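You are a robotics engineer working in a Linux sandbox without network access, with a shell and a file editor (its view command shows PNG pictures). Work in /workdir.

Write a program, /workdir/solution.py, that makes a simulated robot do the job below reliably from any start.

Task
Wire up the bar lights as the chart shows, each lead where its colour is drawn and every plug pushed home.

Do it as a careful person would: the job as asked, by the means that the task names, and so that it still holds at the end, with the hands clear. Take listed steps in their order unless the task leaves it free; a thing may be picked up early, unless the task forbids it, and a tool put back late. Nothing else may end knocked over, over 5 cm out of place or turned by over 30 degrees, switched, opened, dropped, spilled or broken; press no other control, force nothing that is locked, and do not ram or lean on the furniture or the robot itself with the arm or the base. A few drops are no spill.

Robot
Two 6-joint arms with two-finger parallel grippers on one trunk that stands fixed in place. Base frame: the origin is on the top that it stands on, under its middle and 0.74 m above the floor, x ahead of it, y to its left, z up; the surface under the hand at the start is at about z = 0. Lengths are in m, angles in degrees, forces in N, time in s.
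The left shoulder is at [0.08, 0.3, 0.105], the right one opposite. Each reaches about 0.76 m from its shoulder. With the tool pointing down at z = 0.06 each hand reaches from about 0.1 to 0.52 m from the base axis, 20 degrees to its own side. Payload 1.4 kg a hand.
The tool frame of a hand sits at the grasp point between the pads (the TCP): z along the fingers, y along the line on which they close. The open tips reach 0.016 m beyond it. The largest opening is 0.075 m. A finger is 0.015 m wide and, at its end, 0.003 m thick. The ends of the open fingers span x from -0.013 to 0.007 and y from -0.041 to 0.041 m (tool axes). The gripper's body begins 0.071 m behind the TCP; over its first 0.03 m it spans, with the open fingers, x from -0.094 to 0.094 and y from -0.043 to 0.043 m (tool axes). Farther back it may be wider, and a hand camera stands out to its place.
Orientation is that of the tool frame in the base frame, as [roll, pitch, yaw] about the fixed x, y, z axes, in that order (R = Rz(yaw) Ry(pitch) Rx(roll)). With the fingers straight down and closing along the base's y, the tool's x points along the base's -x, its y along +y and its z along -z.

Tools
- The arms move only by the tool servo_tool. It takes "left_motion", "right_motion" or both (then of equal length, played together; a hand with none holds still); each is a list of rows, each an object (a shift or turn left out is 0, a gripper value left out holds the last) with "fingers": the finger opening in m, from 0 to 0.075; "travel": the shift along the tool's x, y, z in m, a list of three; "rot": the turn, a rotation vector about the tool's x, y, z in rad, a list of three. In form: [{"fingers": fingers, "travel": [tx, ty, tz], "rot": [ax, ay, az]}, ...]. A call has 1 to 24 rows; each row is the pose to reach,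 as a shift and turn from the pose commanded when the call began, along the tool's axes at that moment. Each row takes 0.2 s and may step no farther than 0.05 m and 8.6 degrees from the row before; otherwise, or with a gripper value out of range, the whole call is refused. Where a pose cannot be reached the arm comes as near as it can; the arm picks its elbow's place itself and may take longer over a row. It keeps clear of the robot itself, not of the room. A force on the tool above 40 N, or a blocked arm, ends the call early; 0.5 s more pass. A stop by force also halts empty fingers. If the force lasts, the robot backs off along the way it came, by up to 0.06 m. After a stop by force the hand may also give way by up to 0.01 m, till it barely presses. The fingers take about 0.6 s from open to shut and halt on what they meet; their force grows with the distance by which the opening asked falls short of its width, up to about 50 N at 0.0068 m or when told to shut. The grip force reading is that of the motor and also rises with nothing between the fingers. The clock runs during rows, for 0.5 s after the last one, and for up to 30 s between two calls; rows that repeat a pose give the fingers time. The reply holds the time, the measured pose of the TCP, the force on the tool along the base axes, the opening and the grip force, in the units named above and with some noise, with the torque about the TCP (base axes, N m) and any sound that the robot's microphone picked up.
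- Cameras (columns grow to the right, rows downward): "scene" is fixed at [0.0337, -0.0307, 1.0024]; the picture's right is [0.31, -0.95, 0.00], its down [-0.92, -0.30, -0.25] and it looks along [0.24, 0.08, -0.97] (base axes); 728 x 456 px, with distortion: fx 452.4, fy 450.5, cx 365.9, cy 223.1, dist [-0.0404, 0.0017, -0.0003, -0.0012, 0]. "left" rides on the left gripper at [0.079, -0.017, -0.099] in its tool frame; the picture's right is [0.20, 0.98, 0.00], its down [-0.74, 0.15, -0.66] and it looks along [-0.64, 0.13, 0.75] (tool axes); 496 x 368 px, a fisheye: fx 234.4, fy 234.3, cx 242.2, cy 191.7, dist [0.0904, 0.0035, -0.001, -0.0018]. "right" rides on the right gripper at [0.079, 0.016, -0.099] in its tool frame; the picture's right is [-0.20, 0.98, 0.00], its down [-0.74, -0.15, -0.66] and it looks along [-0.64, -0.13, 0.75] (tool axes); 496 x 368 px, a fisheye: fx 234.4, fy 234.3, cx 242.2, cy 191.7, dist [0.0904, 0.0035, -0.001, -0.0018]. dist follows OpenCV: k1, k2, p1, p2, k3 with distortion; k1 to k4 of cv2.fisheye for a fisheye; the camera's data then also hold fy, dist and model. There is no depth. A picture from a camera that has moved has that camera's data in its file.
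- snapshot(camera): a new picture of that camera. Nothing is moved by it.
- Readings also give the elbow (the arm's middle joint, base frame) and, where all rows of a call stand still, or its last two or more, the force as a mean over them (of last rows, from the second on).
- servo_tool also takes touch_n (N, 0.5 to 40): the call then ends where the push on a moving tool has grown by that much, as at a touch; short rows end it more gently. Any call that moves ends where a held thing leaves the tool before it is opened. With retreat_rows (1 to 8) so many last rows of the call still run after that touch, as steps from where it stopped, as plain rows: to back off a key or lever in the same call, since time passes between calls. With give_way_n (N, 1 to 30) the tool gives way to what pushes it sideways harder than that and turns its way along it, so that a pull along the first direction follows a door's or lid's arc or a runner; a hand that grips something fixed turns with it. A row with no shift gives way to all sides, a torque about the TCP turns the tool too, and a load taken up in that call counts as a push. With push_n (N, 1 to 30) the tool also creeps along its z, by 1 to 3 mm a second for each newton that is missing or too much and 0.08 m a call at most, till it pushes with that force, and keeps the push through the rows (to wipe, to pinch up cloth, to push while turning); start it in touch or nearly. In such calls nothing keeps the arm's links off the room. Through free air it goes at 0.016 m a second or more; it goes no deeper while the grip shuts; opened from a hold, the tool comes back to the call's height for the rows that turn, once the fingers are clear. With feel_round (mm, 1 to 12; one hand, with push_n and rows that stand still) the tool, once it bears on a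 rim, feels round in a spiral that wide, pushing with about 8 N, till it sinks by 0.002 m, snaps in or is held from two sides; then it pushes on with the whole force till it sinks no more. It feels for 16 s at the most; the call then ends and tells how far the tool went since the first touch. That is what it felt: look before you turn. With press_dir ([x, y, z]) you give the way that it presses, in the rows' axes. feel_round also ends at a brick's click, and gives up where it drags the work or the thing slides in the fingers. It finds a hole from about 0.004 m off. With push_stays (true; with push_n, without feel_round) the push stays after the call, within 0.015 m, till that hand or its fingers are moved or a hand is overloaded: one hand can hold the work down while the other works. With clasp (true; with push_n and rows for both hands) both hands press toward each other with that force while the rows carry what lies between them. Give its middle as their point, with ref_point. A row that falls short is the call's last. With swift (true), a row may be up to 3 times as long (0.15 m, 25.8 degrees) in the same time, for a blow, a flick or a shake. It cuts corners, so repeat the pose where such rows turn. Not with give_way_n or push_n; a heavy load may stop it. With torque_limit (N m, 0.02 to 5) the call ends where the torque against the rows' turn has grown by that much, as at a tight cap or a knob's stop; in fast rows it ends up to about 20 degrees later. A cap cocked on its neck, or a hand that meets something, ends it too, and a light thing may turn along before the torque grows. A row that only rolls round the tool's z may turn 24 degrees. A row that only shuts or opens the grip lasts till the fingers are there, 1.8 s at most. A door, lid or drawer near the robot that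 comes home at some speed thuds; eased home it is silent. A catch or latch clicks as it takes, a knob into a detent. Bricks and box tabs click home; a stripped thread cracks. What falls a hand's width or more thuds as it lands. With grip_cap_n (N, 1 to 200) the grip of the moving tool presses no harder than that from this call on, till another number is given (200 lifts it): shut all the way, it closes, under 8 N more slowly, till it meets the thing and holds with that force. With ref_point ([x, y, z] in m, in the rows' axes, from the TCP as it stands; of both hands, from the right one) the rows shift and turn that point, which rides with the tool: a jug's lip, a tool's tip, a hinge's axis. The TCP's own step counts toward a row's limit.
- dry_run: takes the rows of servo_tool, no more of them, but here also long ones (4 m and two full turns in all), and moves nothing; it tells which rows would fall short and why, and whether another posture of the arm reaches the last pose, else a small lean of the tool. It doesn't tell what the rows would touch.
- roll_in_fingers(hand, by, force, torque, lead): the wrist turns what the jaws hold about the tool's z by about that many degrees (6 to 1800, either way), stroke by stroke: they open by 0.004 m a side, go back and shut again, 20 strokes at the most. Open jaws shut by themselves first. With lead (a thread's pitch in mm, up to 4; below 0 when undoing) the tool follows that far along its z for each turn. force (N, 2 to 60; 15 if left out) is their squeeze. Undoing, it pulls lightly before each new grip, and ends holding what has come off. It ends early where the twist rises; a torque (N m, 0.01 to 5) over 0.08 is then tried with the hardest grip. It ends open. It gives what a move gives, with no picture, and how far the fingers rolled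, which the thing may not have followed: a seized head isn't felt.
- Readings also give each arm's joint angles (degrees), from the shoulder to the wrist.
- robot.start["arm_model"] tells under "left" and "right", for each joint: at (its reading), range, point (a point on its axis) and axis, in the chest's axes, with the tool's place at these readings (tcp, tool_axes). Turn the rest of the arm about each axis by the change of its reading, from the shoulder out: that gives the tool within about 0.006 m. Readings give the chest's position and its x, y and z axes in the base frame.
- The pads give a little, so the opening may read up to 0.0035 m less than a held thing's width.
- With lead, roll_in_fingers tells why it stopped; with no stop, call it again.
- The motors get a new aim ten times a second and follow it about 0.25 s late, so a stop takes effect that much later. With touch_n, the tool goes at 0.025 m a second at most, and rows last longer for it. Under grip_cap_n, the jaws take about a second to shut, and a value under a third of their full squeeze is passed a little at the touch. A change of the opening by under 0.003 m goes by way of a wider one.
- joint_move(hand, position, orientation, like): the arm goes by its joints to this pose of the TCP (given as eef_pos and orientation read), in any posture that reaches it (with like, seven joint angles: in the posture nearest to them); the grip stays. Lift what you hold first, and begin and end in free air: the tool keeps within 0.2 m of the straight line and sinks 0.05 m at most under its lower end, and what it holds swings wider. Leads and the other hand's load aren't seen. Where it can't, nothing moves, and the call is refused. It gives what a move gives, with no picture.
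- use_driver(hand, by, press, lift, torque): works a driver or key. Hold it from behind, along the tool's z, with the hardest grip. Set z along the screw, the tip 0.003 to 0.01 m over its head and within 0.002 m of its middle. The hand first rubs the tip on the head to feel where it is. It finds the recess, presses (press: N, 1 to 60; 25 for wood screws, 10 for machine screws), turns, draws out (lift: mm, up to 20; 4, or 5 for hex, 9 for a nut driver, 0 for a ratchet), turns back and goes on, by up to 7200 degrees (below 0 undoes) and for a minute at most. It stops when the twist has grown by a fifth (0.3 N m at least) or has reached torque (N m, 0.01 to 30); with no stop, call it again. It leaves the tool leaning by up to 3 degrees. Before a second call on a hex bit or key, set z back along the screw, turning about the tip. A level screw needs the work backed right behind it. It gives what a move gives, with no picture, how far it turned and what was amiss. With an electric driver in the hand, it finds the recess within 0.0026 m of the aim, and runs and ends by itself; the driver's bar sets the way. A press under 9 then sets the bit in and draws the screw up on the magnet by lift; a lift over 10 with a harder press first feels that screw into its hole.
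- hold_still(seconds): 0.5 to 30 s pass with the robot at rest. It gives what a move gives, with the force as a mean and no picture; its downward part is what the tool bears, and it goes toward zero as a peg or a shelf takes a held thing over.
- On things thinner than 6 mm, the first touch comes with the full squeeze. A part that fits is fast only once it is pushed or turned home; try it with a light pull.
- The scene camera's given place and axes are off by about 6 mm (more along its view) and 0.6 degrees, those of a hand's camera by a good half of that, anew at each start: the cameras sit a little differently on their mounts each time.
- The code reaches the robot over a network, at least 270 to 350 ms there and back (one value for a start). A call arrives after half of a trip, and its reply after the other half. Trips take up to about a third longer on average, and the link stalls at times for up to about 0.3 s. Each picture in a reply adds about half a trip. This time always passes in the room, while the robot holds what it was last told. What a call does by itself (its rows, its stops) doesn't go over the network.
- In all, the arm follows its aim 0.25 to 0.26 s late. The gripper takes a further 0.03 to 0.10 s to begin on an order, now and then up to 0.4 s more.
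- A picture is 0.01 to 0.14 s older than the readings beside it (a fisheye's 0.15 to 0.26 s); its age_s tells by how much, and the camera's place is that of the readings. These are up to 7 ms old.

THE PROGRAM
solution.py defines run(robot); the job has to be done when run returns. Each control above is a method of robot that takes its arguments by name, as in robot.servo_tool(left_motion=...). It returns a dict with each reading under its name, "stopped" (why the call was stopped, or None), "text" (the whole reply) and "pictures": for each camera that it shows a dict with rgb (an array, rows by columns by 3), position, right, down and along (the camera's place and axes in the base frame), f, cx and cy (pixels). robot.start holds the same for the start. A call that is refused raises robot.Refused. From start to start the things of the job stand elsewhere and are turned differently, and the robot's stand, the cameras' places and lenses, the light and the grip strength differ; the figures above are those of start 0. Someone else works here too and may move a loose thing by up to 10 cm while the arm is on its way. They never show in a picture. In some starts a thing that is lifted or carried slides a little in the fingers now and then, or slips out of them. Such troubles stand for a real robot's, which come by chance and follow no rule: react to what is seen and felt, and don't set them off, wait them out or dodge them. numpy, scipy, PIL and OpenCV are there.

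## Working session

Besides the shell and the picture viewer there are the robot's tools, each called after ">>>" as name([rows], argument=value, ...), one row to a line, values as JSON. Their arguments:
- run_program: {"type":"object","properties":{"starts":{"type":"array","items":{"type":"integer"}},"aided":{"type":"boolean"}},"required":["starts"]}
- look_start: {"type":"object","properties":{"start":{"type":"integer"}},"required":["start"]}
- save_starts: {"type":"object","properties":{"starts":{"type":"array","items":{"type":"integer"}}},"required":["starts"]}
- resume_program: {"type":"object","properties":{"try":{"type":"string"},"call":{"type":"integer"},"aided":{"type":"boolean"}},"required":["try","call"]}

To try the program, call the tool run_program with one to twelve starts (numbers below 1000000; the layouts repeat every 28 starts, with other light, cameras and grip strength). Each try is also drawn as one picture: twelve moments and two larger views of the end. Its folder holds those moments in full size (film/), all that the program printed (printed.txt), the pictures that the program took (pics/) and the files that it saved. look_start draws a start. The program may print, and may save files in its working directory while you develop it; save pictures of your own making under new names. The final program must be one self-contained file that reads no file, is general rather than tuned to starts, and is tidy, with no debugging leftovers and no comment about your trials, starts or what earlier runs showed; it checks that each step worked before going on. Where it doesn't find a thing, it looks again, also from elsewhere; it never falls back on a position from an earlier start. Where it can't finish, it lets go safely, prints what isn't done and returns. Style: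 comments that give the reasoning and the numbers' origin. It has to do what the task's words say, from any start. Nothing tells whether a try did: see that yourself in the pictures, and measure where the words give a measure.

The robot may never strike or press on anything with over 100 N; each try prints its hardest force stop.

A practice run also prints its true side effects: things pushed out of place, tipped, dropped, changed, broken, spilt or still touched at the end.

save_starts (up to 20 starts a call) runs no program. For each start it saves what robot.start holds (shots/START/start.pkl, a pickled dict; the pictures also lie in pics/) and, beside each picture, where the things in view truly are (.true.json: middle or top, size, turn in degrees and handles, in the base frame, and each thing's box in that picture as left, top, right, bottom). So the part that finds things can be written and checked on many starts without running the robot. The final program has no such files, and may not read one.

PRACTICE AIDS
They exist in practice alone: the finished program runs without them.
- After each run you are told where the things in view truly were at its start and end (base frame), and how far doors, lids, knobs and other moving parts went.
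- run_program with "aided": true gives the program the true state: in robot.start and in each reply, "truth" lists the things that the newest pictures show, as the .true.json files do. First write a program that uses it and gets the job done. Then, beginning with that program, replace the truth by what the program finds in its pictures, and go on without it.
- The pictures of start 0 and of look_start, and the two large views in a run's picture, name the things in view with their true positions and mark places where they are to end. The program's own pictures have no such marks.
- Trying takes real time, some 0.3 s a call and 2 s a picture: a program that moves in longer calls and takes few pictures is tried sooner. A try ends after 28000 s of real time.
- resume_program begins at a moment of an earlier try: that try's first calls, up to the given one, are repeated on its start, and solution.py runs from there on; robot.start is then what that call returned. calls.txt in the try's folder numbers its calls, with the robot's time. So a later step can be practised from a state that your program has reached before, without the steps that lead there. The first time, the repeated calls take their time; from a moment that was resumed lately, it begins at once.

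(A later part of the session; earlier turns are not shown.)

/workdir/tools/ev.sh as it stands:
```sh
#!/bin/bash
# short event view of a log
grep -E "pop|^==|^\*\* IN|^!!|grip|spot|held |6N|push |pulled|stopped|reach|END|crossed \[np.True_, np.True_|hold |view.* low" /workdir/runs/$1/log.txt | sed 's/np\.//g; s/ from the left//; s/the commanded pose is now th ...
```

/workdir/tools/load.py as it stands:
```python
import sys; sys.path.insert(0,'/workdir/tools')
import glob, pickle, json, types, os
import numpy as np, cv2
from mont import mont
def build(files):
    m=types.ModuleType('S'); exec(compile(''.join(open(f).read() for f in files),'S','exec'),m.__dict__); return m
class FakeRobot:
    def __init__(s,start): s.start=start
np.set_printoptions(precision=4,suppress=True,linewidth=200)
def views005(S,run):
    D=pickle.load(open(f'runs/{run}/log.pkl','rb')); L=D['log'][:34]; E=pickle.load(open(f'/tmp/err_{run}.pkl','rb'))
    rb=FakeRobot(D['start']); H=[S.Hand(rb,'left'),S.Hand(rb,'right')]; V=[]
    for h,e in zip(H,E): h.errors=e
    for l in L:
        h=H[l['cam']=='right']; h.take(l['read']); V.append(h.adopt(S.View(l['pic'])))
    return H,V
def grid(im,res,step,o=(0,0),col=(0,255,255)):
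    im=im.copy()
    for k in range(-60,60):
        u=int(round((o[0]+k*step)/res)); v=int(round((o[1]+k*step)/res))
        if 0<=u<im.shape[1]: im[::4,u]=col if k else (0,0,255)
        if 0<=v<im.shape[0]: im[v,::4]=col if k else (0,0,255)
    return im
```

```bash
cd /workdir; cat src/e_job.py | tail -n +521
```

```text
        place as this arm has it, or None if the plug doesn't sit well in the fingers."""
        R, place, held = self.way_in(hand, socket, hand.held), None, None
        if R is None:
            return None
        for aside in (0.04, 0.075, -0.06):
            p = (socket.place - (PIN_LENGTH[socket.colour] + 0.022) * X + 0.032 * Z
                 + aside * hand.side * Y - R @ hand.held.front)
            if hand.reach(p, R) is None:
                continue
            self.travel(hand, p, R)
            view = self.look(hand)
            held = held or measure_held(view, hand.held)
            ray = ring_ray(view, socket.place)
            if place is None and ray is not None:
                # One sighting is good to about 1 mm, and the survey is hardly worse.
                seen = view.p + ray * (socket.place[0] - view.p[0]) / ray[0]
                place = 0.4 * socket.place + 0.6 * seen
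                note('   ring', (seen - socket.place) * 1000) #DEV
            if held and place is not None:
                break
        hand.held = held or hand.held
        note('   held', bool(held), (hand.held.centre - plain_hold('red').centre) @ attitude(0, LEAN).T * 1000, np.degrees(np.arctan2(hand.held.axis[2], -hand.held.axis[0]))) #DEV
        if self.way_in(hand, socket, hand.held) is None:
            return None
        return socket.place if place is None else place

    def shortfall(self, hand, place):
        """From the held plug's shoulder to where it is when home."""
        p, R = hand.pose
        return place - p - R @ hand.held.front

    def approach(self, hand, place, R):
        """Lead the pin at the socket until something holds it back. Returns the aim for the tool
        that would then have the plug home."""
        pin, home = PIN_LENGTH[hand.held.colour], place - R @ hand.held.front
        # Friction makes the hand trail its aim by a steady 1 to 3 mm as long as it keeps going the
        # same way. So it comes in short steps, and that lag is measured and added to the aim.
        lag = np.zeros(3)
        for away, gain in ((0.016, 0.0), (0.0105, 0.9), (0.006, 0.5), (0.003, 0.4), (0.001, 0.4),
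                           (-0.004, 0.3), (-0.008, 0.3), (-0.012, 0.0)):
            hand.move((home + lag - (pin + away) * X, R), step=0.012)
            miss = self.shortfall(hand, place) - (pin + away) * X
            note('    near', away, (self.shortfall(hand, place) - pin * X) * 1000) #DEV
            self.check_hold(hand)
            if away < 0 and miss[0] > 0.0025:
                break
            lag += gain * miss * [away > 0.002, 1, 1]
        return home + lag

    def insert(self, hand, place, R):
        """Find the hole with the pin and push the plug home."""
        pin, home = PIN_LENGTH[hand.held.colour], self.approach(hand, place, R)
        touch = home - (self.shortfall(hand, place)[0] - 0.003) * X
        # The hole's chamfer takes a pin from 2 mm off. If that fails, the tip circles on the face.
        circling = [(touch + 0.00028 * (k + 8) * np.array([0, np.cos(0.8 * k), np.sin(0.8 * k)]), R, X)
                    for k in range(16)]
        for search in ([], circling):
            if search:
                hand.press([(touch, R, 0 * X)] + search + [(touch, R, X)], place)
                note('    circled', (self.shortfall(hand, place) - pin * X) * 1000, hand.force) #DEV
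            hand.press([(touch, R, X), (home, R, 3 * X), (home, R, 6 * X)], place, 0.012)
            note('    6N', (self.shortfall(hand, place) - pin * X) * 1000, hand.force, hand.snapped) #DEV
            # With 6 N on it the arm flexes, and a pin on the face reads as 2 to 5 mm deep.
            if search or self.shortfall(hand, place)[0] < pin - 0.005:
                self.push_home(hand, place, R, (17, 22, 26) if search else (17, 22))
            if hand.snapped:
                return

    def push_home(self, hand, place, R, forces):
        """Push harder and harder until the socket snaps, which takes about 15 N."""
        home = place - R @ hand.held.front - self.shortfall(hand, place) * [0, 1, 1]
        for force in forces:
            # Each push eases off within its call, as an arm that ends a call straining counts as blocked.
            ended = hand.press([(home, R, force * X)] * 3 + [(home, R, 0 * X)], place, 0.025)
            note('    push', force, self.shortfall(hand, place) * 1000, hand.force, hand.snapped, np.degrees(turn_of(hand.pose[1] @ R.T))) #DEV
            self.check_hold(hand)
            on_face = self.shortfall(hand, place)[0] > PIN_LENGTH[hand.held.colour] - 0.004
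            if hand.snapped or on_face or not ended:
                return

    def withdraw(self, hand, socket, place, R):
        """Pull lightly, and draw the pin out if it comes. Returns whether it did."""
        here = place - R @ hand.held.front - self.shortfall(hand, place) * [0, 1, 1]
        hand.press([(here, R, 0 * X), (here, R, -5 * X)], place, 0.012)
        note('    pulled', self.shortfall(hand, place) * 1000, hand.force) #DEV
        if self.shortfall(hand, place)[0] < 0.006:
            hand.press([(here, R, 0 * X)], place)
            return False
        hand.move((here - (PIN_LENGTH[socket.colour] + 0.02) * X, R))
        return True

    def release(self, hand, socket, sure):
        """Let go of a plug in its socket. It counts as home if it felt so and isn't seen to stand out."""
        hand.held, socket.filled = None, True
        self.moves += 1
        self.missed.clear()
        hand.fingers(0.026)
        p, R = hand.pose
        up = np.cross(X, R[:, 1])
        hand.move((p + 0.02 * up - 0.003 * X, R), (p + 0.045 * up + 0.015 * Z - 0.003 * X, R))
        hand.fingers(0.05)
        short = standing_out(self.look(hand), socket.colour, socket.place)
        socket.home = sure and (short is None or short < LOOSE)
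        note('** IN', socket, socket.home) #DEV

    def push_again(self, socket, short):
        """Take a fresh, straight hold of a plug that may not be home in its socket, and push it."""
        held = plain_hold(socket.colour)
        hand = self.serving(socket)[0]
        R = self.way_in(hand, socket, held)
        p, up = socket.place - short * X - R @ held.front, np.cross(X, R[:, 1])
        socket.tries += 3
        note('== push again', socket, short) #DEV
        self.travel(hand, p + 0.05 * up, R, 0.028)
        hand.move((p + 0.012 * up, R))
        hand.move((2 * p + 0.012 * up - hand.pose[0], R), step=0.007)
        hand.fingers(0.0)
        show(hand, 'shut') #DEV
        if hand.gap < 0.009:
            raise Setback("the fingers didn't close on the plug in its socket")
        hand.held, hand.held_gap, hand.snapped = held, hand.gap, False
        self.push_home(hand, socket.place, R, (17, 22))
        if not hand.snapped and self.withdraw(hand, socket, socket.place, R):
            socket.filled = False
            raise Setback("the plug didn't stay in its socket")
        self.release(hand, socket, True)

    def plug_in(self, hand, socket):
        """Put the held plug into a socket and let go of it. Returns False if it is still in the hand."""
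        for _ in range(2):
            place = self.line_up(hand, socket)
            if place is None:
                break
            R, hand.snapped = self.way_in(hand, socket, hand.held), False
            self.insert(hand, place, R)
            # A plug that holds a pull without having snapped may only be jammed askew.
            if hand.snapped or not self.withdraw(hand, socket, place, R):
                self.release(hand, socket, hand.snapped)
                return True
            if hand.held.view is None:                           # not made out in the fingers, it may sit askew
                break
        return False

    # ---------------------------------------------------------- the order of the work

    def socket_for(self, plug):
        """Of a lead's two sockets, the plug that goes first takes the one on the side that its cable
        comes from; the other plug then passes in front of it and the lead makes no loop."""
        return min(self.empty_sockets(plug.colour), key=lambda s: (s.tries >= TRIES, s.place[1] * plug.axis[1]))

    def beneath(self, socket, plug):
        """Another loose plug that would be hard to get at once this socket is filled, if any."""
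        for colour in COLOURS:
            for other in self.loose_plugs(colour):
                if (other is not plug and other.centre[0] > self.front_x - 0.1
                        and abs(other.centre[1] - socket.place[1]) < 0.04):
                    return other
        return None

    def next_plug(self, colours):
        """Deal with one plug. A lead that is begun is finished first; then come the plugs nearest to
        the devices, before cables hang over them, and those that lie on top."""
        def urgency(plug):
            begun = len(self.empty_sockets(plug.colour)) == 1
            return (plug.centre[0] + (0.2 if begun else -0.12 * plug.covered_behind(GRIP_AT))
                    - 0.05 * max(self.socket_for(plug).tries - 2, 0))

        plug = max((plug for colour in colours for plug in self.loose_plugs(colour)), key=urgency)
        other = self.beneath(self.socket_for(plug), plug)
        if other and self.socket_for(other).tries < 4:
            plug = other
        socket = self.socket_for(plug)
        aside = self.beneath(socket, plug) is not None and socket.tries < 2
        note(f'== {socket} try {socket.tries} plug', plug.centre, plug.heading, 'aside' * aside) #DEV
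        for _ in range(3):
            socket.tries += 1
            hand, lay = self.pick_up(plug, None if aside else socket)
            snagged = snagged_lead(self.look(hand))
            note('!! snagged', snagged) if snagged else None #DEV
            if not aside and not snagged and self.plug_in(hand, socket):
                return
            plug = self.lay_down(hand, lay, socket, snagged)
            if aside:
                return

    def inspect(self, sockets):
        """Look at these sockets from above, and push again any plug that isn't known to be home."""
        view = None
        for socket in sockets:
            for aside in (-0.025, 0.03, -0.05):
                y = socket.place[1] + aside
                if view is None or abs(view.p[1] - socket.place[1]) > 0.05 or aside != -0.025:
                    hand = self.hands[int(y < 0)]
                    self.travel(hand, np.array([self.front_x - 0.02, y, OVERHEAD]),
                                attitude(0, 20, -10 * hand.side * (abs(y) < 0.1)), WIDE)
                    view = self.look(hand)
                short = standing_out(view, socket.colour, socket.place)
                socket.filled = short is not None or ring_ray(view, socket.place) is None
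                note('   inspect', socket, short, socket.filled) #DEV
                if not socket.filled or short is not None and short < LOOSE:
                    break
            socket.home &= socket.filled and (short is None or short < LOOSE)
            if socket.filled and not socket.home and socket.tries < TRIES:
                self.push_again(socket, LOOSE if short is None else short)
                view = None

    def step(self):
        """Do the next thing that is due. Returns False when nothing more can be done."""
        filled = [s for s in self.sockets if s.filled]
        doubtful = [s for s in filled if not s.home and s.tries < TRIES]
        wanted = [s for s in self.sockets if not s.filled and s.tries < TRIES]
        colours = {s.colour for s in wanted if self.loose_plugs(s.colour)}
        unseen = [s for s in wanted if s.colour not in colours and not (colours and s.colour in self.missed)]
        if any(hand.popped for hand in self.hands):
            for hand in self.hands:
                hand.popped = False
            self.inspect(filled)
        elif doubtful:
            self.inspect(doubtful)
        elif unseen:
            self.search(min(unseen, key=lambda s: s.tries))
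        elif colours:
            self.next_plug(colours)
        else:
            note('== inspect') #DEV
            self.inspect(filled)
            return any(not s.home and s.tries < TRIES for s in self.sockets)
        return True

    def wire_up(self):
        for _ in range(len(self.sockets) * TRIES):
            try:
                if not self.step():
                    return
            except (Setback, self.robot.Refused) as setback:
                print(f'Trying again: {setback}.')
                note('!! SETBACK', setback) #DEV
                if self.working:
                    self.let_go(self.working)
                    self.look(self.working)


def run(robot):
    job = Job(robot)
    try:
        job.survey()
        job.wire_up()
    except (Setback, robot.Refused) as trouble:
        print(f'Gave up: {trouble}.')
    if job.working:
        with contextlib.suppress(Setback, robot.Refused):
            job.let_go(job.working)
            job.park(job.working)
    if not job.sockets:
        print('Not done: no lead is plugged in.')
    for socket in job.sockets:
        if not socket.home:
            print(f'Not done: {socket} has no plug pushed home.')
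```

```bash
cd /workdir; cat src/0_const.py src/b_hand.py src/z_dev.py
```

```text
# ------------------------------------------------------------------ sizes

# The gripper in tool axes: the robot's data sheet, filled in from its own cameras' pictures.
# FINGER is the finger on the +y side, shut; FINGERTIP is the tips' corner on the camera's side.
FINGER = np.array([[0.007, 0, 0.016], [-0.008, 0, 0.016], [0.007, 0.003, 0.016], [-0.008, 0.003, 0.016],
                   [0.003, 0, -0.069], [0.003, 0.026, -0.052], [0.003, 0.02, -0.069],
                   [-0.063, 0, -0.042], [-0.063, 0, -0.069]])
FINGERTIP = np.array([0.0062, 0.0, 0.016])
PALM = np.array([[x, y, z] for x in (0.002, -0.09) for y in (-0.048, 0.048) for z in (-0.069, -0.25)])
CAMERA_SIZE = 0.04
WIDE = 0.075                             # the largest opening

# The leads and devices, as measured in the hand cameras' pictures.
COLOURS = ('red', 'green', 'blue', 'yellow')
BODY_LENGTH, BODY_RADIUS, PIN_RADIUS = 0.028, 0.0065, 0.0027
BOOT_END = -0.022                        # from the body's middle to where the bare cable begins
PIN_LENGTH = {'red': 0.010, 'green': 0.014, 'blue': 0.010, 'yellow': 0.010}    # green is a jack
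ABOVE_SOCKET = 0.031                     # from the sockets up to the devices' tops
# For each device: its first and last socket, how far its box reaches to the left and right of
# them, and how far its dome or bulb stands above its top.
DEVICES = ((0, 0, 0.12, 0.042, 0.0), (1, 1, 0.03, 0.03, 0.02), (2, 5, 0.031, 0.031, 0.0),
           (6, 6, 0.042, 0.042, 0.02), (7, 7, 0.042, 0.12, 0.02))

# A finger's far edge slants by 43 degrees. It stays about 7 mm off the device when the hand leans
# by LEAN and the pads' middle is at GRIP_AT from the middle of the plug's body.
LEAN, GRIP_AT = 35.0, -0.005
CABLE_AT = (-0.038, -0.054, -0.07, -0.09, -0.114, -0.142)    # for a plug that can't be got at
PAD_AHEAD = 0.005                        # from the fingertips' corner to the pads' middle

# ------------------------------------------------------------------ the hands

# What is calibrated for each arm, with the spread expected of it: six joint offsets (the readings
# are said to be 2 to 6 degrees off), the camera's shift and turn on its mount (about 3 mm, more
# along its view, and 0.3 degrees), how far three joints sag (rad for each m of lever), and the
# TCP's error in the start posture ("some millimetres").
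ERROR_SPREAD = np.array([0.04] * 6 + [0.004] * 3 + [0.006] * 3 + [0.02] * 3 + [0.006] * 3)

# The joints' springs in N m a radian, from the torques that the readings give for a joint's lag.
STIFFNESS = np.array([80.0, 80.0, 80.0, 10.0, 10.0, 10.0])


class Hand:
    """One arm. Poses are true poses in the base frame unless they are named `read`."""

    def __init__(self, robot, name):
        self.robot, self.name = robot, name
        self.side = 1 if name == 'left' else -1
        self.chain = Chain(robot.start['arm_model'][name], np.array(robot.start['chest position']))
        self.errors = np.zeros(len(ERROR_SPREAD))
        self.snapped = False             # whether a plug was heard to go home since this was last cleared
        self.popped = False              # the same for a plug that was pulled out
        self.take(robot.start)
        # How the errors would move the TCP in the start posture; that part is taken out again.
        self.at_start = self.joint_effect(self.q, self.read_p)[:3]
        first = View(robot.start['pictures'][name])
        self.mount_p = self.read_R.T @ (first.p - self.read_p)
        self.mount_R = self.read_R.T @ first.R
        self.lens = first
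        self.aim_p, self.aim_R, self.aim_gap = self.read_p, self.read_R, WIDE
        self.aim_known = False           # the soft arm rests a little off its commanded pose
        self.first_q = self.q
        self.finger_points = skin(FINGER, 0.005)
        camera = self.mount_p + CAMERA_SIZE * (np.indices((2, 2, 2)).reshape(3, -1).T - 0.5)
        self.body_points = np.vstack([skin(np.maximum(PALM, -0.13), 0.012), skin(camera, 0.012)])
        self.held = None                 # the plug in the fingers, in tool axes
        self.held_gap = 0.0              # the opening at which it was gripped

    def take(self, reply):
        """Keep this arm's readings from a reply."""
        def value(key):
            return reply[f'{self.name}_{key}']
        self.reply = reply
        self.snapped |= 'snap' in str(reply.get('heard'))
        self.popped |= 'pop' in str(reply.get('heard'))
        self.read_p = np.array(value('eef_pos'))
        self.read_R = Rotation.from_euler('xyz', value('orientation'), degrees=True).as_matrix()
        self.q = np.radians(value('joint angles'))[Chain.JOINTS]
        self.gap = value('finger_gap')
        self.force = np.array(value('force'))

    @property
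    def holding(self):
        return self.held is not None and self.gap > 0.6 * self.held_gap

    def swing(self, places, heading):
        """How far a heading is turned from the arm's bearing to these places."""
        way = places - self.chain.points[0]
        return wrap(heading - np.degrees(np.arctan2(way[..., 1], way[..., 0])))

    def levers(self, q):
        """Levers of the hand's weight about shoulder, elbow and wrist."""
        _, _, axes, points = self.chain.forward(q)
        return np.cross(points[5] - points[1:4], -Z) @ axes[1]

    def offsets(self, q):
        return self.errors[:6] + np.r_[0, self.errors[12:15] * self.levers(q), 0, 0]

    def joint_effect(self, q, point):
        """How the joint offsets and sags shift and turn something that rides with the tool."""
        _, _, axes, points = self.chain.forward(q + self.offsets(q))
        joints = np.vstack([np.cross(axes, point - points).T, axes.T])
        return np.hstack([joints, np.zeros((6, 6)), joints[:, 1:4] * self.levers(q), np.zeros((6, 3))])

    def correction(self, q):
        """The rigid motion (R, t) that takes a read pose at these joint angles to the true one."""
        read_p, read_R, _, _ = self.chain.forward(q)
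        p, R, _, _ = self.chain.forward(q + self.offsets(q))
        R = R @ read_R.T
        return R, p - R @ read_p + self.errors[15:] - self.at_start @ self.errors

    @property
    def pose(self):
        R, t = self.correction(self.q)
        return R @ self.read_p + t, R @ self.read_R

    def place(self, view):
        """Give a view its calibrated pose. Returns how that pose (shift, turn) depends on the errors."""
        R, t = self.correction(view.q)
        view.tool_R = R @ view.read_R @ self.mount_R.T
        nominal = R @ view.read_p + t
        view.tool_p = nominal - view.tool_R @ self.mount_p
        view.p = nominal + view.tool_R @ self.errors[6:9]
        view.R = view.tool_R @ turn(self.errors[9:12]) @ self.mount_R
        effect = self.joint_effect(view.q, view.p)
        effect[:3] -= self.at_start
        effect[:, 6:12] = np.kron(np.eye(2), view.tool_R)
        effect[:3, 15:] = np.eye(3)
        return effect

    def look(self):
        view = View(self.robot.snapshot(camera=self.name)['pictures'][self.name])
        return self.adopt(view)

    def adopt(self, view):
        view.hand, view.q, view.gap, view.held = self, self.q, self.gap, self.held
        view.read_p, view.read_R = view.p, view.R
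        self.place(view)
        return view

    def mounted_lens(self):
        """This hand's camera with its calibrated pose in the tool's axes."""
        self.lens.p = self.mount_p + self.errors[6:9]
        self.lens.R = turn(self.errors[9:12]) @ self.mount_R
        return self.lens

    def open_view(self, gap, margin=10):
        """The part of this hand's pictures that its own gripper and the lens's rim leave free."""
        lens = self.mounted_lens()
        blocked = np.zeros(lens.rgb.shape[:2], np.uint8)
        solids = [FINGER * [1, s, 1] + [0, s * gap / 2, 0] for s in (1, -1)] + [PALM]
        for solid in solids:
            edges = (solid[:, None, None] + (solid[None, :, None] - solid[:, None, None])
                     * np.linspace(0, 1, 6)[:, None]).reshape(-1, 3)
            cv2.fillConvexPoly(blocked, cv2.convexHull(lens.pixels(edges).round().astype(np.int32)), 1)
        rows, columns = np.indices(blocked.shape)
        blocked[np.hypot(columns - lens.centre[0], rows - lens.centre[1]) > 270] = 1
        return ndimage.distance_transform_edt(blocked == 0) > margin

    def points(self, gap, with_plug=True):
        """Points on the gripper, its camera and a plug that it holds, in tool axes."""
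        parts = [(self.finger_points + gap / 2 * Y) * [1, side, 1] for side in (1, -1)]
        if self.held and with_plug:
            parts.append(self.held.centre + np.outer([0, 0.012, 0.024], self.held.axis))
        return np.vstack(parts + [self.body_points])

    def to_read(self, p, R, q):
        """The read pose at which the tool truly is at (p, R), its joint angles, and the miss."""
        for _ in range(2):
            turn_by, shift = self.correction(q)
            read_p, read_R = turn_by.T @ (p - shift), turn_by.T @ R
            q, miss = self.chain.inverse(read_p, read_R, q)
            if miss > 0.03:
                break
        return read_p, read_R, q, miss

    def reach(self, p, R, spare=3.0, bend=25.0):
        """Joint angles for a true pose, `spare` degrees inside their limits and with the elbow
        still bent by `bend` degrees; or None."""
        if np.linalg.norm(p - self.chain.points[1]) > 0.76:
            return None
        guess, upright = self.first_q.copy(), [0, 5]
        turns = heading_of(p - self.chain.points[0]), self.swing(p, heading_of(np.cross(R[:, 1], Z)))
        guess[upright] = np.radians(turns) * self.chain.axes[upright, 2]
        _, _, q, miss = self.to_read(p, R, np.clip(guess, self.chain.low, self.chain.high))
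        room = np.degrees(np.minimum(q - self.chain.low, self.chain.high - q))
        return q if miss < 0.001 and room.min() > spare and np.degrees(q[2]) > bend else None

    def send(self, rows, **options):
        """Play rows of (read position, read axes, opening) and keep track of the commanded pose.
        Returns whether they ran to their end."""
        for first in range(0, len(rows), 24):
            part = rows[first:first + 24]
            motion = [{'travel': (self.aim_R.T @ (p - self.aim_p)).tolist(),
                       'rot': turn_of(self.aim_R.T @ R).tolist(), 'fingers': float(min(gap, WIDE))}
                      for p, R, gap in part]
            reply = self.robot.servo_tool(**{f'{self.name}_motion': motion}, **options)
            self.take(reply)
            jlog(self, part, reply) #DEV
            self.aim_p, self.aim_R, self.aim_gap = part[-1]
            if reply['stopped'] or any('out of reach' in key for key in reply):
                self.aim_p, self.aim_R, self.aim_known = self.read_p, self.read_R, False
                return False
        return True

    def reset_aim(self):
        """Rows count from the commanded pose, which no reading gives. So at the start and after a
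        stop, the arm is commanded outright to where it stands."""
        pose = self.read_p, self.read_R
        with contextlib.suppress(self.robot.Refused):
            self.take(self.robot.joint_move(
                hand=self.name, position=self.reply[f'{self.name}_eef_pos'],
                orientation=self.reply[f'{self.name}_orientation'], like=self.reply[f'{self.name}_joint angles']))
            self.aim_p, self.aim_R, self.aim_known = *pose, True

    def glide(self, aims, step, gap=None, **options):
        """Go through read poses in straight lines, `step` metres and at most 8 degrees a row."""
        gap = self.aim_gap if gap is None else gap
        rows, last_p, last_R = [], self.aim_p, self.aim_R
        for p, R in aims:
            swing = turn_of(last_R.T @ R)
            count = int(max(np.linalg.norm(p - last_p) / step, np.degrees(np.linalg.norm(swing)) / 8)) + 1
            rows += [(last_p + (p - last_p) * k / count, last_R @ turn(swing * k / count), gap)
                     for k in range(1, count + 1)]
            last_p, last_R = p, R
        return self.send(rows, **options)

    def move(self, *poses, step=0.02, gap=None, **options):
        """Go through true poses in straight lines."""
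        return self.glide([self.to_read(p, R, self.q)[:2] for p, R in poses], step, gap, **options)

    def press(self, stages, point, step=0.02, gap=None):
        """Go through stages of (true position, axes, force), pressing with that force at `point`.
        Led there by position alone, the soft wrist would tip by about a degree for each newton and
        cock a plug in its socket; so each joint is aimed as far beyond its place as its spring needs."""
        aims = []
        for p, R, force in stages:
            q = self.to_read(p, R, self.q)[2]
            _, _, axes, pivots = self.chain.forward(q)
            q = q + np.cross(axes, point - pivots) @ force / STIFFNESS
            aims.append(self.chain.forward(np.clip(q, self.chain.low, self.chain.high))[:2])
        return self.glide(aims, step, gap)

    def travel(self, p, R, boxes, gap=None):
        """Go to a true pose in free air by the joints, arching over `boxes` where needed."""
        if not self.aim_known:
            self.reset_aim()
        gap = self.aim_gap if gap is None else gap
        goal = self.reach(p, R, 0.0, 0.0)
        if goal is None:
            goal = self.to_read(p, R, self.q)[2]
        points, share = self.points(max(gap, self.gap)), np.linspace(0, 1, 25)[:, None]
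        options = []
        for arch in np.radians([0, 4, 8, 13, 20]):               # made by raising the shoulder
            path = self.q + (goal - self.q) * share - arch * np.sin(np.pi * share) ** 0.7 * np.eye(6)[1]
            room = []
            for q in path:
                (at, axes), (turn_by, shift) = self.chain.forward(q)[:2], self.correction(q)
                room.append(clearance((at + points @ axes.T) @ turn_by.T + shift, boxes))
            options.append((min(room), path))
            if min(room) >= min(0.015, room[0] - 0.002, room[-1] - 0.002):
                break
        # Rows as long as allowed; a little over half of that with a lead trailing behind.
        step, aims = 0.028 if self.held else 0.045, [(self.aim_p, self.aim_R)]
        path = max(options, key=lambda option: option[0])[1]
        fine = [self.chain.forward(a + (b - a) * k)[:2] for a, b in zip(path, path[1:])
                for k in np.arange(1, 6) / 5]
        for pose, ahead in zip(fine, fine[1:]):
            if distance(ahead[0], aims[-1][0]) > step or angle_between(aims[-1][1], ahead[1]) > 8:
                aims.append(pose)
        return self.glide(aims[1:] + fine[-1:], step, gap)

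    def fingers(self, gap, **options):
        return self.send([(self.aim_p, self.aim_R, gap)], **options)


import pickle, time, traceback
TRUTH=[None]; T0=time.time(); LIMIT=[2200,800]
TXT=open('log.txt','w',buffering=1); LOGF=open('log.pkl','wb'); NV=[0]; RB=[None]; NC=[0]
np.set_printoptions(precision=3,suppress=True,linewidth=250)
def note(*a): print(*[x.round(1) if isinstance(x,np.ndarray) and np.abs(x).max()>1.5 else (round(float(x),3) if isinstance(x,float) else x) for x in a],file=TXT)
def show(h,tag):
    r=h.reply; p,R=h.pose
    note(f"  {tag:7s} t={r['t']} c={NC[0]} p={(p*1000).round(1)} lag={((h.aim_p-h.read_p)*1000).round(1)} F={h.force} gap={h.gap}")
def keep(v,tag):
    d={k:x for k,x in v.__dict__.items() if k not in('hand','free','colour_maps','body_maps','plugs','held','rgb')}
    d['held']=v.held and (v.held.colour,v.held.centre,v.held.axis); d['png']=cv2.imencode('.png',v.rgb)[1]
    pickle.dump(dict(tag=tag,hand=v.hand.name,errors=v.hand.errors,call=NC[0],truth=TRUTH[0],**d),LOGF); LOGF.flush()
    if tag!='survey': note(f'  [view {NV[0]} {v.hand.name[0]} {tag} c={NC[0]}]',v.tool_p*1000)
    NV[0]+=1
JL=open('joints.pkl','wb')
def jlog(h,part,r): pickle.dump(dict(hand=h.name,call=NC[0],rows=part,q=h.q,read=(h.read_p,h.read_R),force=h.force,stopped=r['stopped'],held=bool(h.held),t=r['t']),JL); JL.flush()
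class _Spy:
    def __init__(s,r): s.r=r; s.start=r.start; s.Refused=r.Refused
    def snapshot(s,**k):
        if time.time()-T0>LIMIT[0] or NC[0]>LIMIT[1]: raise RuntimeError('dev cut-off')
        NC[0]+=1; r=s.r.snapshot(**k); TRUTH[0]=[(t['name'],t['centre']) for t in r.get('truth') or [] if 'plug' in t['name']]; return r
    def joint_move(s,**k):
        NC[0]+=1; note('      ** resync',k['hand']); return s.r.joint_move(**k)
    def servo_tool(s,**k):
        NC[0]+=1; r=s.r.servo_tool(**k)
        ex=[f'{a}' if b is True else f'{a}: {b}' for a,b in r.items() if a not in('text','truth','pictures','t','stops so far') and b is not None and not a.startswith(('left_','right_','chest','stopped in')) and 'allow a turn' not in a]
        if ex: note('      ** call',NC[0],r['t'],str(ex)[:260])
        return r
_run=run
def run(robot):
    pickle.dump(robot.start,open('start.pkl','wb')); t=time.time()
    try: _run(_Spy(robot))
    except Exception: note(traceback.format_exc()); raise
    finally: note('END real',time.time()-t,'cpu',time.process_time(),'MB',__import__('resource').getrusage(0).ru_maxrss//1024)
```

```bash
cd /workdir; tools/ev.sh 019_start11 170 | grep -v "push 17.*True\|6N\|held True" | head -130
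```

```text
== socket 6 (yellow) try 0 plug [0.414 0.19 0.006] -134.724 aside
 grip left [-0.005, 35.0, 0.0, 180.0, 0.03] 1.43 trace 46 cov [] dip 0 v38 | hold [-9.4 0. -0.1] -144.822 table -0.725 gap 11.7
 spot [0.329 0.08 0.006] -120.0 -124.95 0.29
== socket 3 (red) try 0 plug [0.376 0.011 0.006] 103.752 aside
 grip right [-0.005, 35.0, 0.0, 0.0, 0.03] 1.01 trace 16 cov [] dip 0 v44 | hold [ 1.174 0. -0.04 ] 34.887 table 1.134 gap 11.6
 spot [ 0.269 -0.08 0.006] 105.0 104.883 0.34
== socket 6 (yellow) try 1 plug [0.387 0.154 0.006] -128.409 
 grip left [-0.005, 35.0, 12.0, 18.0, 0.03] 0.49 trace 16 cov [] dip 0 v50 | hold [-0.3 0. -1.7] 30.897 table 0.85 gap 11.3
** IN socket 6 (yellow) True
== socket 7 (yellow) try 0 plug [0.329 0.078 0.006] -125.592 
 grip right [-0.038, 6.0, 0.0, -18.0, 0.03] 2.44 trace 46 cov [] dip 0 v50 | hold [22. 0. 18.6] 6.088 table 1.114 gap 1.9
 crossed [True_, True_] 0.01
 grip right [-0.005, 35.0, 0.0, 0.0, 0.03] 0.0 trace 46 cov [-180, -186, -192] dip 0 v63 | hold [-2.6 0. 2.9] 35.376 table 3.776 gap 11.4
 spot [ 0.209 -0.02 0.006] 120.0 143.875 0.36
 grip right [-0.005, 35.0, 0.0, 0.0, 0.03] 0.0 trace 46 cov [] dip 0 v70 | hold [-0.584 0. -0.082] 34.993 table 3.336 gap 11.3
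 spot [ 0.209 -0.08 0.006] 120.0 121.001 0.25
** IN socket 7 (yellow) True
== socket 3 (red) try 1 plug [ 0.335 -0.009 0.006] 110.265 
 grip right [0.002, 20.0, 0.0, 0.0, 0.021] 3.15 trace 14 cov [] dip 0 v76 | hold [-8.9 0. 0.5] 20.024 table 1.478 gap 11.7
 crossed [True_, True_] 0.04
 grip right [-0.005, 35.0, 0.0, 0.0, 0.03] 0.07 trace 46 cov [-188] dip 0 v82 | hold [ 0.292 0. -0.128] 35.28 table 1.871 gap 11.6
 spot [0.329 0.12 0.006] 0.0 43.893 0.37
 held False [ 0.292 0. -0.128] 35.28
** IN socket 3 (red) True
== socket 1 (red) try 0 plug [ 0.262 -0.05 0.006] 126.697 
!! SETBACK the plug isn't where it was
== socket 8 (blue) try 0 plug [0.257 0.059 0.006] 125.221 
 grip right [-0.008, 35.0, 0.0, 0.0, 0.021] 1.25 trace 13 cov [] dip 0 v92 | hold [ 3.6 0. -0.1] 35.19 table 3.198 gap 11.1
** IN socket 8 (blue) True
== socket 5 (blue) try 0 plug [0.231 0.054 0.006] 120.52 
!! SETBACK the plug isn't where it was
== socket 2 (green) try 0 plug [0.251 0.159 0.006] -103.899 
 grip left [-0.005, 35.0, 0.0, 0.0, 0.03] 0.0 trace 16 cov [] dip 0 v101 | hold [-0.415 0. -0.067] 35.045 table 2.699 gap 11.5
** IN socket 2 (green) True
== socket 5 (blue) try 1 plug [ 0.259 -0.089 0.006] 110.673 
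 grip right [-0.005, 35.0, 0.0, 0.0, 0.03] 0.0 trace 17 cov [] dip 0 v107 | hold [-0.223 0. -0.126] 35.357 table 2.875 gap 11.4
** IN socket 5 (blue) True
== socket 4 (green) try 0 plug [0.205 0.156 0.006] -106.648 
 grip left [-0.005, 35.0, 0.0, 0.0, 0.03] 0.0 trace 5 cov [] dip 0 v113 | hold [-0.086 0. -0.027] 34.745 table 3.312 gap 12.0
** IN socket 4 (green) True
== socket 1 (red) try 1 plug [-0.108 0.117 0.006] -25.468 
 ** call 367 618.8 ["left hand out of reach, approached as far as the arm can: row 11 (row 11: the arm would meet the robot's body; short by 0.02 m and 4.0 degrees)"]
 ** call 369 620.9 ["left hand out of reach, approached as far as the arm can: row 1 (row 1: the arm would meet the robot's body; short by 0.036 m and 8.0 degrees)"]
!! SETBACK the arm was stopped on its way
== socket 1 (red) try 2 plug [-0.108 0.117 0.006] -25.468 
 ** call 373 625.1 ["left hand out of reach, approached as far as the arm can: row 1 (row 1: the arm would meet the robot's body; short by 0.036 m and 8.0 degrees)"]
 ** call 375 627.2 ["left hand out of reach, approached as far as the arm can: row 1 (row 1: the arm would meet the robot's body; short by 0.034 m and 7.0 degrees)"]
!! SETBACK the arm was stopped on its way
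== socket 1 (red) try 3 plug [-0.108 0.117 0.006] -25.468 
 ** call 379 631.4 ["left hand out of reach, approached as far as the arm can: row 1 (row 1: the arm would meet the robot's body; short by 0.036 m and 8.0 degrees)"]
 ** call 381 633.6 ["left hand out of reach, approached as far as the arm can: row 1 (row 1: the arm would meet the robot's body; short by 0.038 m and 8.0 degrees)"]
!! SETBACK the arm was stopped on its way
== socket 1 (red) try 4 plug [-0.108 0.117 0.006] -25.468 
 ** call 385 637.8 ["left hand out of reach, approached as far as the arm can: row 1 (row 1: the arm would meet the robot's body; short by 0.036 m and 8.0 degrees)"]
 ** call 387 639.9 ["left hand out of reach, approached as far as the arm can: row 1 (row 1: the arm would meet the robot's body; short by 0.037 m and 8.0 degrees)"]
!! SETBACK the arm was stopped on its way
== socket 1 (red) try 5 plug [-0.108 0.117 0.006] -25.468 
 ** call 391 644.1 ["left hand out of reach, approached as far as the arm can: row 1 (row 1: the arm would meet the robot's body; short by 0.035 m and 8.0 degrees)"]
 ** call 393 646.3 ["left hand out of reach, approached as far as the arm can: row 1 (row 1: the arm would meet the robot's body; short by 0.036 m and 8.0 degrees)"]
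!! SETBACK the arm was stopped on its way
== socket 1 (red) try 6 plug [-0.108 0.117 0.006] -25.468 
 ** call 397 650.4 ["left hand out of reach, approached as far as the arm can: row 1 (row 1: the arm would meet the robot's body; short by 0.036 m and 8.0 degrees)"]
 ** call 399 652.5 ["left hand out of reach, approached as far as the arm can: row 1 (row 1: the arm would meet the robot's body; short by 0.038 m and 8.0 degrees)"]
!! SETBACK the arm was stopped on its way
== socket 1 (red) try 7 plug [-0.108 0.117 0.006] -25.468 
 ** call 403 656.7 ["left hand out of reach, approached as far as the arm can: row 1 (row 1: the arm would meet the robot's body; short by 0.037 m and 8.0 degrees)"]
 ** call 405 658.8 ["left hand out of reach, approached as far as the arm can: row 1 (row 1: the arm would meet the robot's body; short by 0.035 m and 8.0 degrees)"]
!! SETBACK the arm was stopped on its way
== socket 1 (red) try 8 plug [-0.108 0.117 0.006] -25.468 
 ** call 409 663.0 ["left hand out of reach, approached as far as the arm can: row 1 (row 1: the arm would meet the robot's body; short by 0.037 m and 8.0 degrees)"]
 ** call 411 665.1 ["left hand out of reach, approached as far as the arm can: row 1 (row 1: the arm would meet the robot's body; short by 0.035 m and 8.0 degrees)"]
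!! SETBACK the arm was stopped on its way
== socket 1 (red) try 9 plug [-0.108 0.117 0.006] -25.468 
 ** call 415 669.4 ["left hand out of reach, approached as far as the arm can: row 1 (row 1: the arm would meet the robot's body; short by 0.037 m and 8.0 degrees)"]
 ** call 417 671.5 ["left hand out of reach, approached as far as the arm can: row 1 (row 1: the arm would meet the robot's body; short by 0.036 m and 8.0 degrees)"]
!! SETBACK the arm was stopped on its way
== socket 1 (red) try 10 plug [-0.108 0.117 0.006] -25.468 
 ** call 421 675.6 ["left hand out of reach, approached as far as the arm can: row 1 (row 1: the arm would meet the robot's body; short by 0.038 m and 8.0 degrees)"]
 ** call 423 677.8 ["left hand out of reach, approached as far as the arm can: row 1 (row 1: the arm would meet the robot's body; short by 0.038 m and 8.0 degrees)"]
!! SETBACK the arm was stopped on its way
== socket 1 (red) try 11 plug [-0.108 0.117 0.006] -25.468 
 ** call 427 682.0 ["left hand out of reach, approached as far as the arm can: row 1 (row 1: the arm would meet the robot's body; short by 0.034 m and 8.0 degrees)"]
 ** call 429 684.1 ["left hand out of reach, approached as far as the arm can: row 1 (row 1: the arm would meet the robot's body; short by 0.036 m and 8.0 degrees)"]
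!! SETBACK the arm was stopped on its way
== socket 1 (red) try 12 plug [-0.108 0.117 0.006] -25.468 
 ** call 433 688.3 ["left hand out of reach, approached as far as the arm can: row 1 (row 1: the arm would meet the robot's body; short by 0.036 m and 8.0 degrees)"]
 ** call 435 690.4 ["left hand out of reach, approached as far as the arm can: row 1 (row 1: the arm would meet the robot's body; short by 0.035 m and 8.0 degrees)"]
!! SETBACK the arm was stopped on its way
== socket 1 (red) try 13 plug [-0.108 0.117 0.006] -25.468 
 ** call 439 694.6 ["left hand out of reach, approached as far as the arm can: row 1 (row 1: the arm would meet the robot's body; short by 0.036 m and 8.0 degrees)"]
 ** call 441 696.8 ["left hand out of reach, approached as far as the arm can: row 1 (row 1: the arm would meet the robot's body; short by 0.033 m and 7.0 degrees)"]
!! SETBACK the arm was stopped on its way
== socket 1 (red) try 14 plug [-0.108 0.117 0.006] -25.468 
 ** call 445 701.0 ["left hand out of reach, approached as far as the arm can: row 1 (row 1: the arm would meet the robot's body; short by 0.036 m and 8.0 degrees)"]
 ** call 447 703.1 ["left hand out of reach, approached as far as the arm can: row 1 (row 1: the arm would meet the robot's body; short by 0.036 m and 7.0 degrees)"]
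!! SETBACK the arm was stopped on its way
== socket 1 (red) try 15 plug [-0.108 0.117 0.006] -25.468 
 ** call 451 707.3 ["left hand out of reach, approached as far as the arm can: row 1 (row 1: the arm would meet the robot's body; short by 0.034 m and 8.0 degrees)"]
 ** call 453 709.4 ["left hand out of reach, approached as far as the arm can: row 1 (row 1: the arm would meet the robot's body; short by 0.037 m and 8.0 degrees)"]
!! SETBACK the arm was stopped on its way
== socket 1 (red) try 16 plug [-0.108 0.117 0.006] -25.468 
 ** call 457 713.6 ["left hand out of reach, approached as far as the arm can: row 1 (row 1: the arm would meet the robot's body; short by 0.038 m and 8.0 degrees)"]
 ** call 459 715.7 ["left hand out of reach, approached as far as the arm can: row 1 (row 1: the arm would meet the robot's body; short by 0.035 m and 7.0 degrees)"]
!! SETBACK the arm was stopped on its way
== socket 1 (red) try 17 plug [-0.108 0.117 0.006] -25.468 
 ** call 463 719.9 ["left hand out of reach, approached as far as the arm can: row 1 (row 1: the arm would meet the robot's body; short by 0.034 m and 7.0 degrees)"]
 ** call 465 722.0 ["left hand out of reach, approached as far as the arm can: row 1 (row 1: the arm would meet the robot's body; short by 0.036 m and 7.0 degrees)"]
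!! SETBACK the arm was stopped on its way
== inspect
END real 1023.701 cpu 144.308 MB 672
```

```bash
cd /workdir; tools/ev.sh 019_start10 170 | grep -v "push 17.*True\|6N\|held True" | head -130
```

```text
== socket 3 (red) try 0 plug [ 0.36 -0.069 0.006] 82.726 aside
 grip right [-0.005, 35.0, 0.0, 0.0, 0.03] 1.0 trace 15 cov [] dip 0 v20 | hold [ 0.873 0. -0.112] 35.231 table -1.067 gap 11.3
 spot [0.33 0. 0.006] 75.0 78.22 0.19
== socket 6 (yellow) try 0 plug [0.352 0.07 0.006] -56.361 
 grip left [-0.005, 35.0, 0.0, 0.0, 0.03] 0.0 trace 16 cov [] dip 0 v26 | hold [ 0.624 0. -0.105] 35.176 table -0.645 gap 11.0
** IN socket 6 (yellow) True
== socket 7 (yellow) try 0 plug [0.428 0.084 0.006] -21.736 
 grip left [-0.005, 35.0, 12.0, 0.0, 0.03] 0.09 trace 42 cov [] dip 0 v32 | hold [ 2.3 0. -2. ] 34.728 table -1.563 gap 11.9
** IN socket 7 (yellow) True
== socket 3 (red) try 1 plug [ 0.332 -0.004 0.006] 77.188 
 grip right [-0.005, 35.0, 0.0, 0.0, 0.03] 0.0 trace 16 cov [] dip 0 v39 | hold [-0.085 0. -0.092] 35.076 table -0.66 gap 11.4
 held False [-0.085 0. -0.092] 35.076
** IN socket 3 (red) True
== socket 1 (red) try 0 plug [ 0.309 -0.054 0.006] -103.071 
 grip right [-0.005, 35.0, 0.0, 0.0, 0.03] 1.0 trace 17 cov [-78] dip 0 v48 | hold [ 1.286 0. -0.097] 35.15 table -0.735 gap 11.6
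 grip left [-0.005, 35.0, 0.0, 0.0, 0.03] 0.01 trace 14 cov [] dip 0 v54 | hold [ 0.748 0. -0.053] 34.985 table -0.089 gap 11.3
 spot [ 0.31 -0.06 0.006] 0.0 26.38 0.26
** IN socket 1 (red) True
== socket 2 (green) try 0 plug [0.225 0.073 0.006] -99.769 
 grip left [-0.005, 35.0, 0.0, 0.0, 0.03] 0.0 trace 8 cov [] dip 0 v60 | hold [-0.411 0. -0.132] 35.2 table 0.997 gap 11.3
 crossed [True_, True_] 0.04
** IN socket 2 (green) True
== socket 4 (green) try 0 plug [0.17 0.094 0.006] -97.501 
 grip left [-0.005, 35.0, 0.0, 0.0, 0.03] 0.0 trace 14 cov [] dip 0 v66 | hold [-0.867 0. -0.091] 35.078 table 2.056 gap 11.3
** IN socket 4 (green) True
== socket 8 (blue) try 0 plug [ 0.265 -0.15 0.006] 149.47 
 grip right [-0.114, 6.0, 0.0, 0.0, 0.03] 2.28 trace 46 cov [-14] dip 0 v66 | hold [90.4 0. 56. ] 6.242 table -0.776 gap 2.4
 crossed [True_, True_] 0.0
 grip right [-0.038, 6.0, 0.0, 0.0, 0.03] 1.77 trace 15 cov [] dip 0 v66 | hold [26.2 0. 21.1] 5.78 table -0.329 gap 2.0
 spot [ 0.27 -0.22 0.006] 60.0 88.523 0.28
 crossed [True_, True_] 0.02
 grip right [-0.005, 35.0, 0.0, 0.0, 0.03] 1.25 trace 15 cov [-38, -44, -50] dip 0 v83 | hold [2.3 0. 0. ] 34.835 table -1.156 gap 11.4
 spot [ 0.31 -0.26 0.006] 45.0 48.837 0.19
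!! snagged yellow
 spot [ 0.31 -0.32 0.006] 15.0 16.928 0.17
== socket 8 (blue) try 3 plug [ 0.31 -0.318 0.006] 1.775 
 grip right [-0.005, 35.0, 0.0, 0.0, 0.03] 1.25 trace 15 cov [-20, -26, -32] dip 0 v89 | hold [2.6 0. 0.1] 34.613 table -1.375 gap 11.5
** IN socket 8 (blue) True
== socket 5 (blue) try 0 plug [ 0.274 -0.125 0.006] 84.142 
 grip right [-0.07, 20.0, 0.0, 0.0, 0.03] 1.9 trace 46 cov [-28] dip 4 v89 | hold [62.3 0. 19.8] 19.801 table -0.602 gap 1.6
 crossed [True_, True_] 0.06
 spot [ 0.29 -0.08 0.006] 75.0 78.623 0.18
!! SETBACK the plug isn't where it was
== search blue [ 0.341 -0.109 0.006]
== socket 5 (blue) try 3 plug [ 0.341 -0.11 0.006] 34.971 
!! SETBACK the plug isn't where it was
== search blue [ 0.341 -0.11 0.006]
== socket 5 (blue) try 5 plug [ 0.341 -0.109 0.006] 33.219 
!! SETBACK the plug isn't where it was
== search blue [ 0.341 -0.109 0.006]
== socket 5 (blue) try 7 plug [ 0.341 -0.109 0.006] 32.747 
!! SETBACK the plug isn't where it was
== search blue [ 0.341 -0.109 0.006]
== socket 5 (blue) try 9 plug [ 0.342 -0.113 0.006] 28.073 
!! SETBACK the plug isn't where it was
== search blue [ 0.342 -0.113 0.006]
== socket 5 (blue) try 11 plug [ 0.342 -0.11 0.006] 35.497 
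!! SETBACK the plug isn't where it was
== search blue [ 0.342 -0.11 0.006]
== socket 5 (blue) try 13 plug [ 0.341 -0.109 0.006] 33.24 
!! SETBACK the plug isn't where it was
== search blue [ 0.341 -0.109 0.006]
== socket 5 (blue) try 15 plug [ 0.341 -0.111 0.006] 39.611 
!! SETBACK the plug isn't where it was
== search blue [ 0.341 -0.111 0.006]
== socket 5 (blue) try 17 plug [ 0.34 -0.111 0.006] 38.089 
!! SETBACK the plug isn't where it was
== inspect
END real 935.271 cpu 92.086 MB 657
```

```bash
cd /workdir; grep -n "socket 5 (blue) try 0" -A70 runs/019_start10/log.txt | cut -c1-170 | sed -n 20,75p; cat tools/L.py | head -60
```

```text
import sys; sys.path.insert(0,'/workdir/tools')
from load import *
def note(*a): pass
def mod(verbose=False):
    S=build(['src/'+f+'.py' for f in ('a_geom','0_const','b_hand','c_calib','d_vision','d2_chart','e_job')])
    S.note=(lambda *a: print(*a)) if verbose else note; S.keep=S.show=S.jlog=note; return S
def rundir(r): return sorted(glob.glob(f'/workdir/runs/{r}'if 'start' in r else f'/workdir/runs/{r}*'))[-1]
def records(r,upto=10**9,only=None):
    f=open(rundir(r)+'/log.pkl','rb'); i=0
    while i<upto:
        try: d=pickle.load(f)
        except Exception: return
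        if only is None or i in only: d['i']=i; yield d
        i+=1
def hands(S,r):
    st=pickle.load(open(rundir(r)+'/start.pkl','rb')); rb=FakeRobot(st); return rb,[S.Hand(rb,'left'),S.Hand(rb,'right')]
def view(S,d,H):
    v=S.View.__new__(S.View); v.__dict__.update(d); v.rgb=cv2.imdecode(d['png'],1); del v.png; v.hand=H[d['hand']=='right']
    v.hand.errors=d['errors']; v.held=d['held'] and S.Plug(*d['held']); return v
if __name__=='__main__':   # L.py run mode idx...
    mode=sys.argv[2]; idx=[]
    for a in sys.argv[3:]: idx+=list(range(int(a.split('-')[0]),int(a.split('-')[-1])+1))
    D={d['i']:d for d in records(sys.argv[1],max(idx)+1,set(idx))}; ims=[]
    sc={'z':2.0,'m':1.5,'f':0.8,'b':1.5,'s':0.53}[mode]; idx=[i for i in idx if i in D]
    for i in idx:
        im=cv2.imdecode(D[i]['png'],1)[...,::-1]
        if mode=='z': im=im[80:240,145:345]
        if mode=='m': im=im[20:250,112:378]
        ims.append(cv2.resize(im[::-1,::-1],None,fx=sc,fy=sc,interpolation=cv2.INTER_CUBIC if sc>1 else cv2.INTER_AREA))
    mont(ims,{'z':4,'m':4,'f':4,'b':2,'s':6}[mode],'/workdir/v/a.png',1,[f"{i} {D[i]['hand'][0]} {D[i]['tag']}" for i in idx])
```

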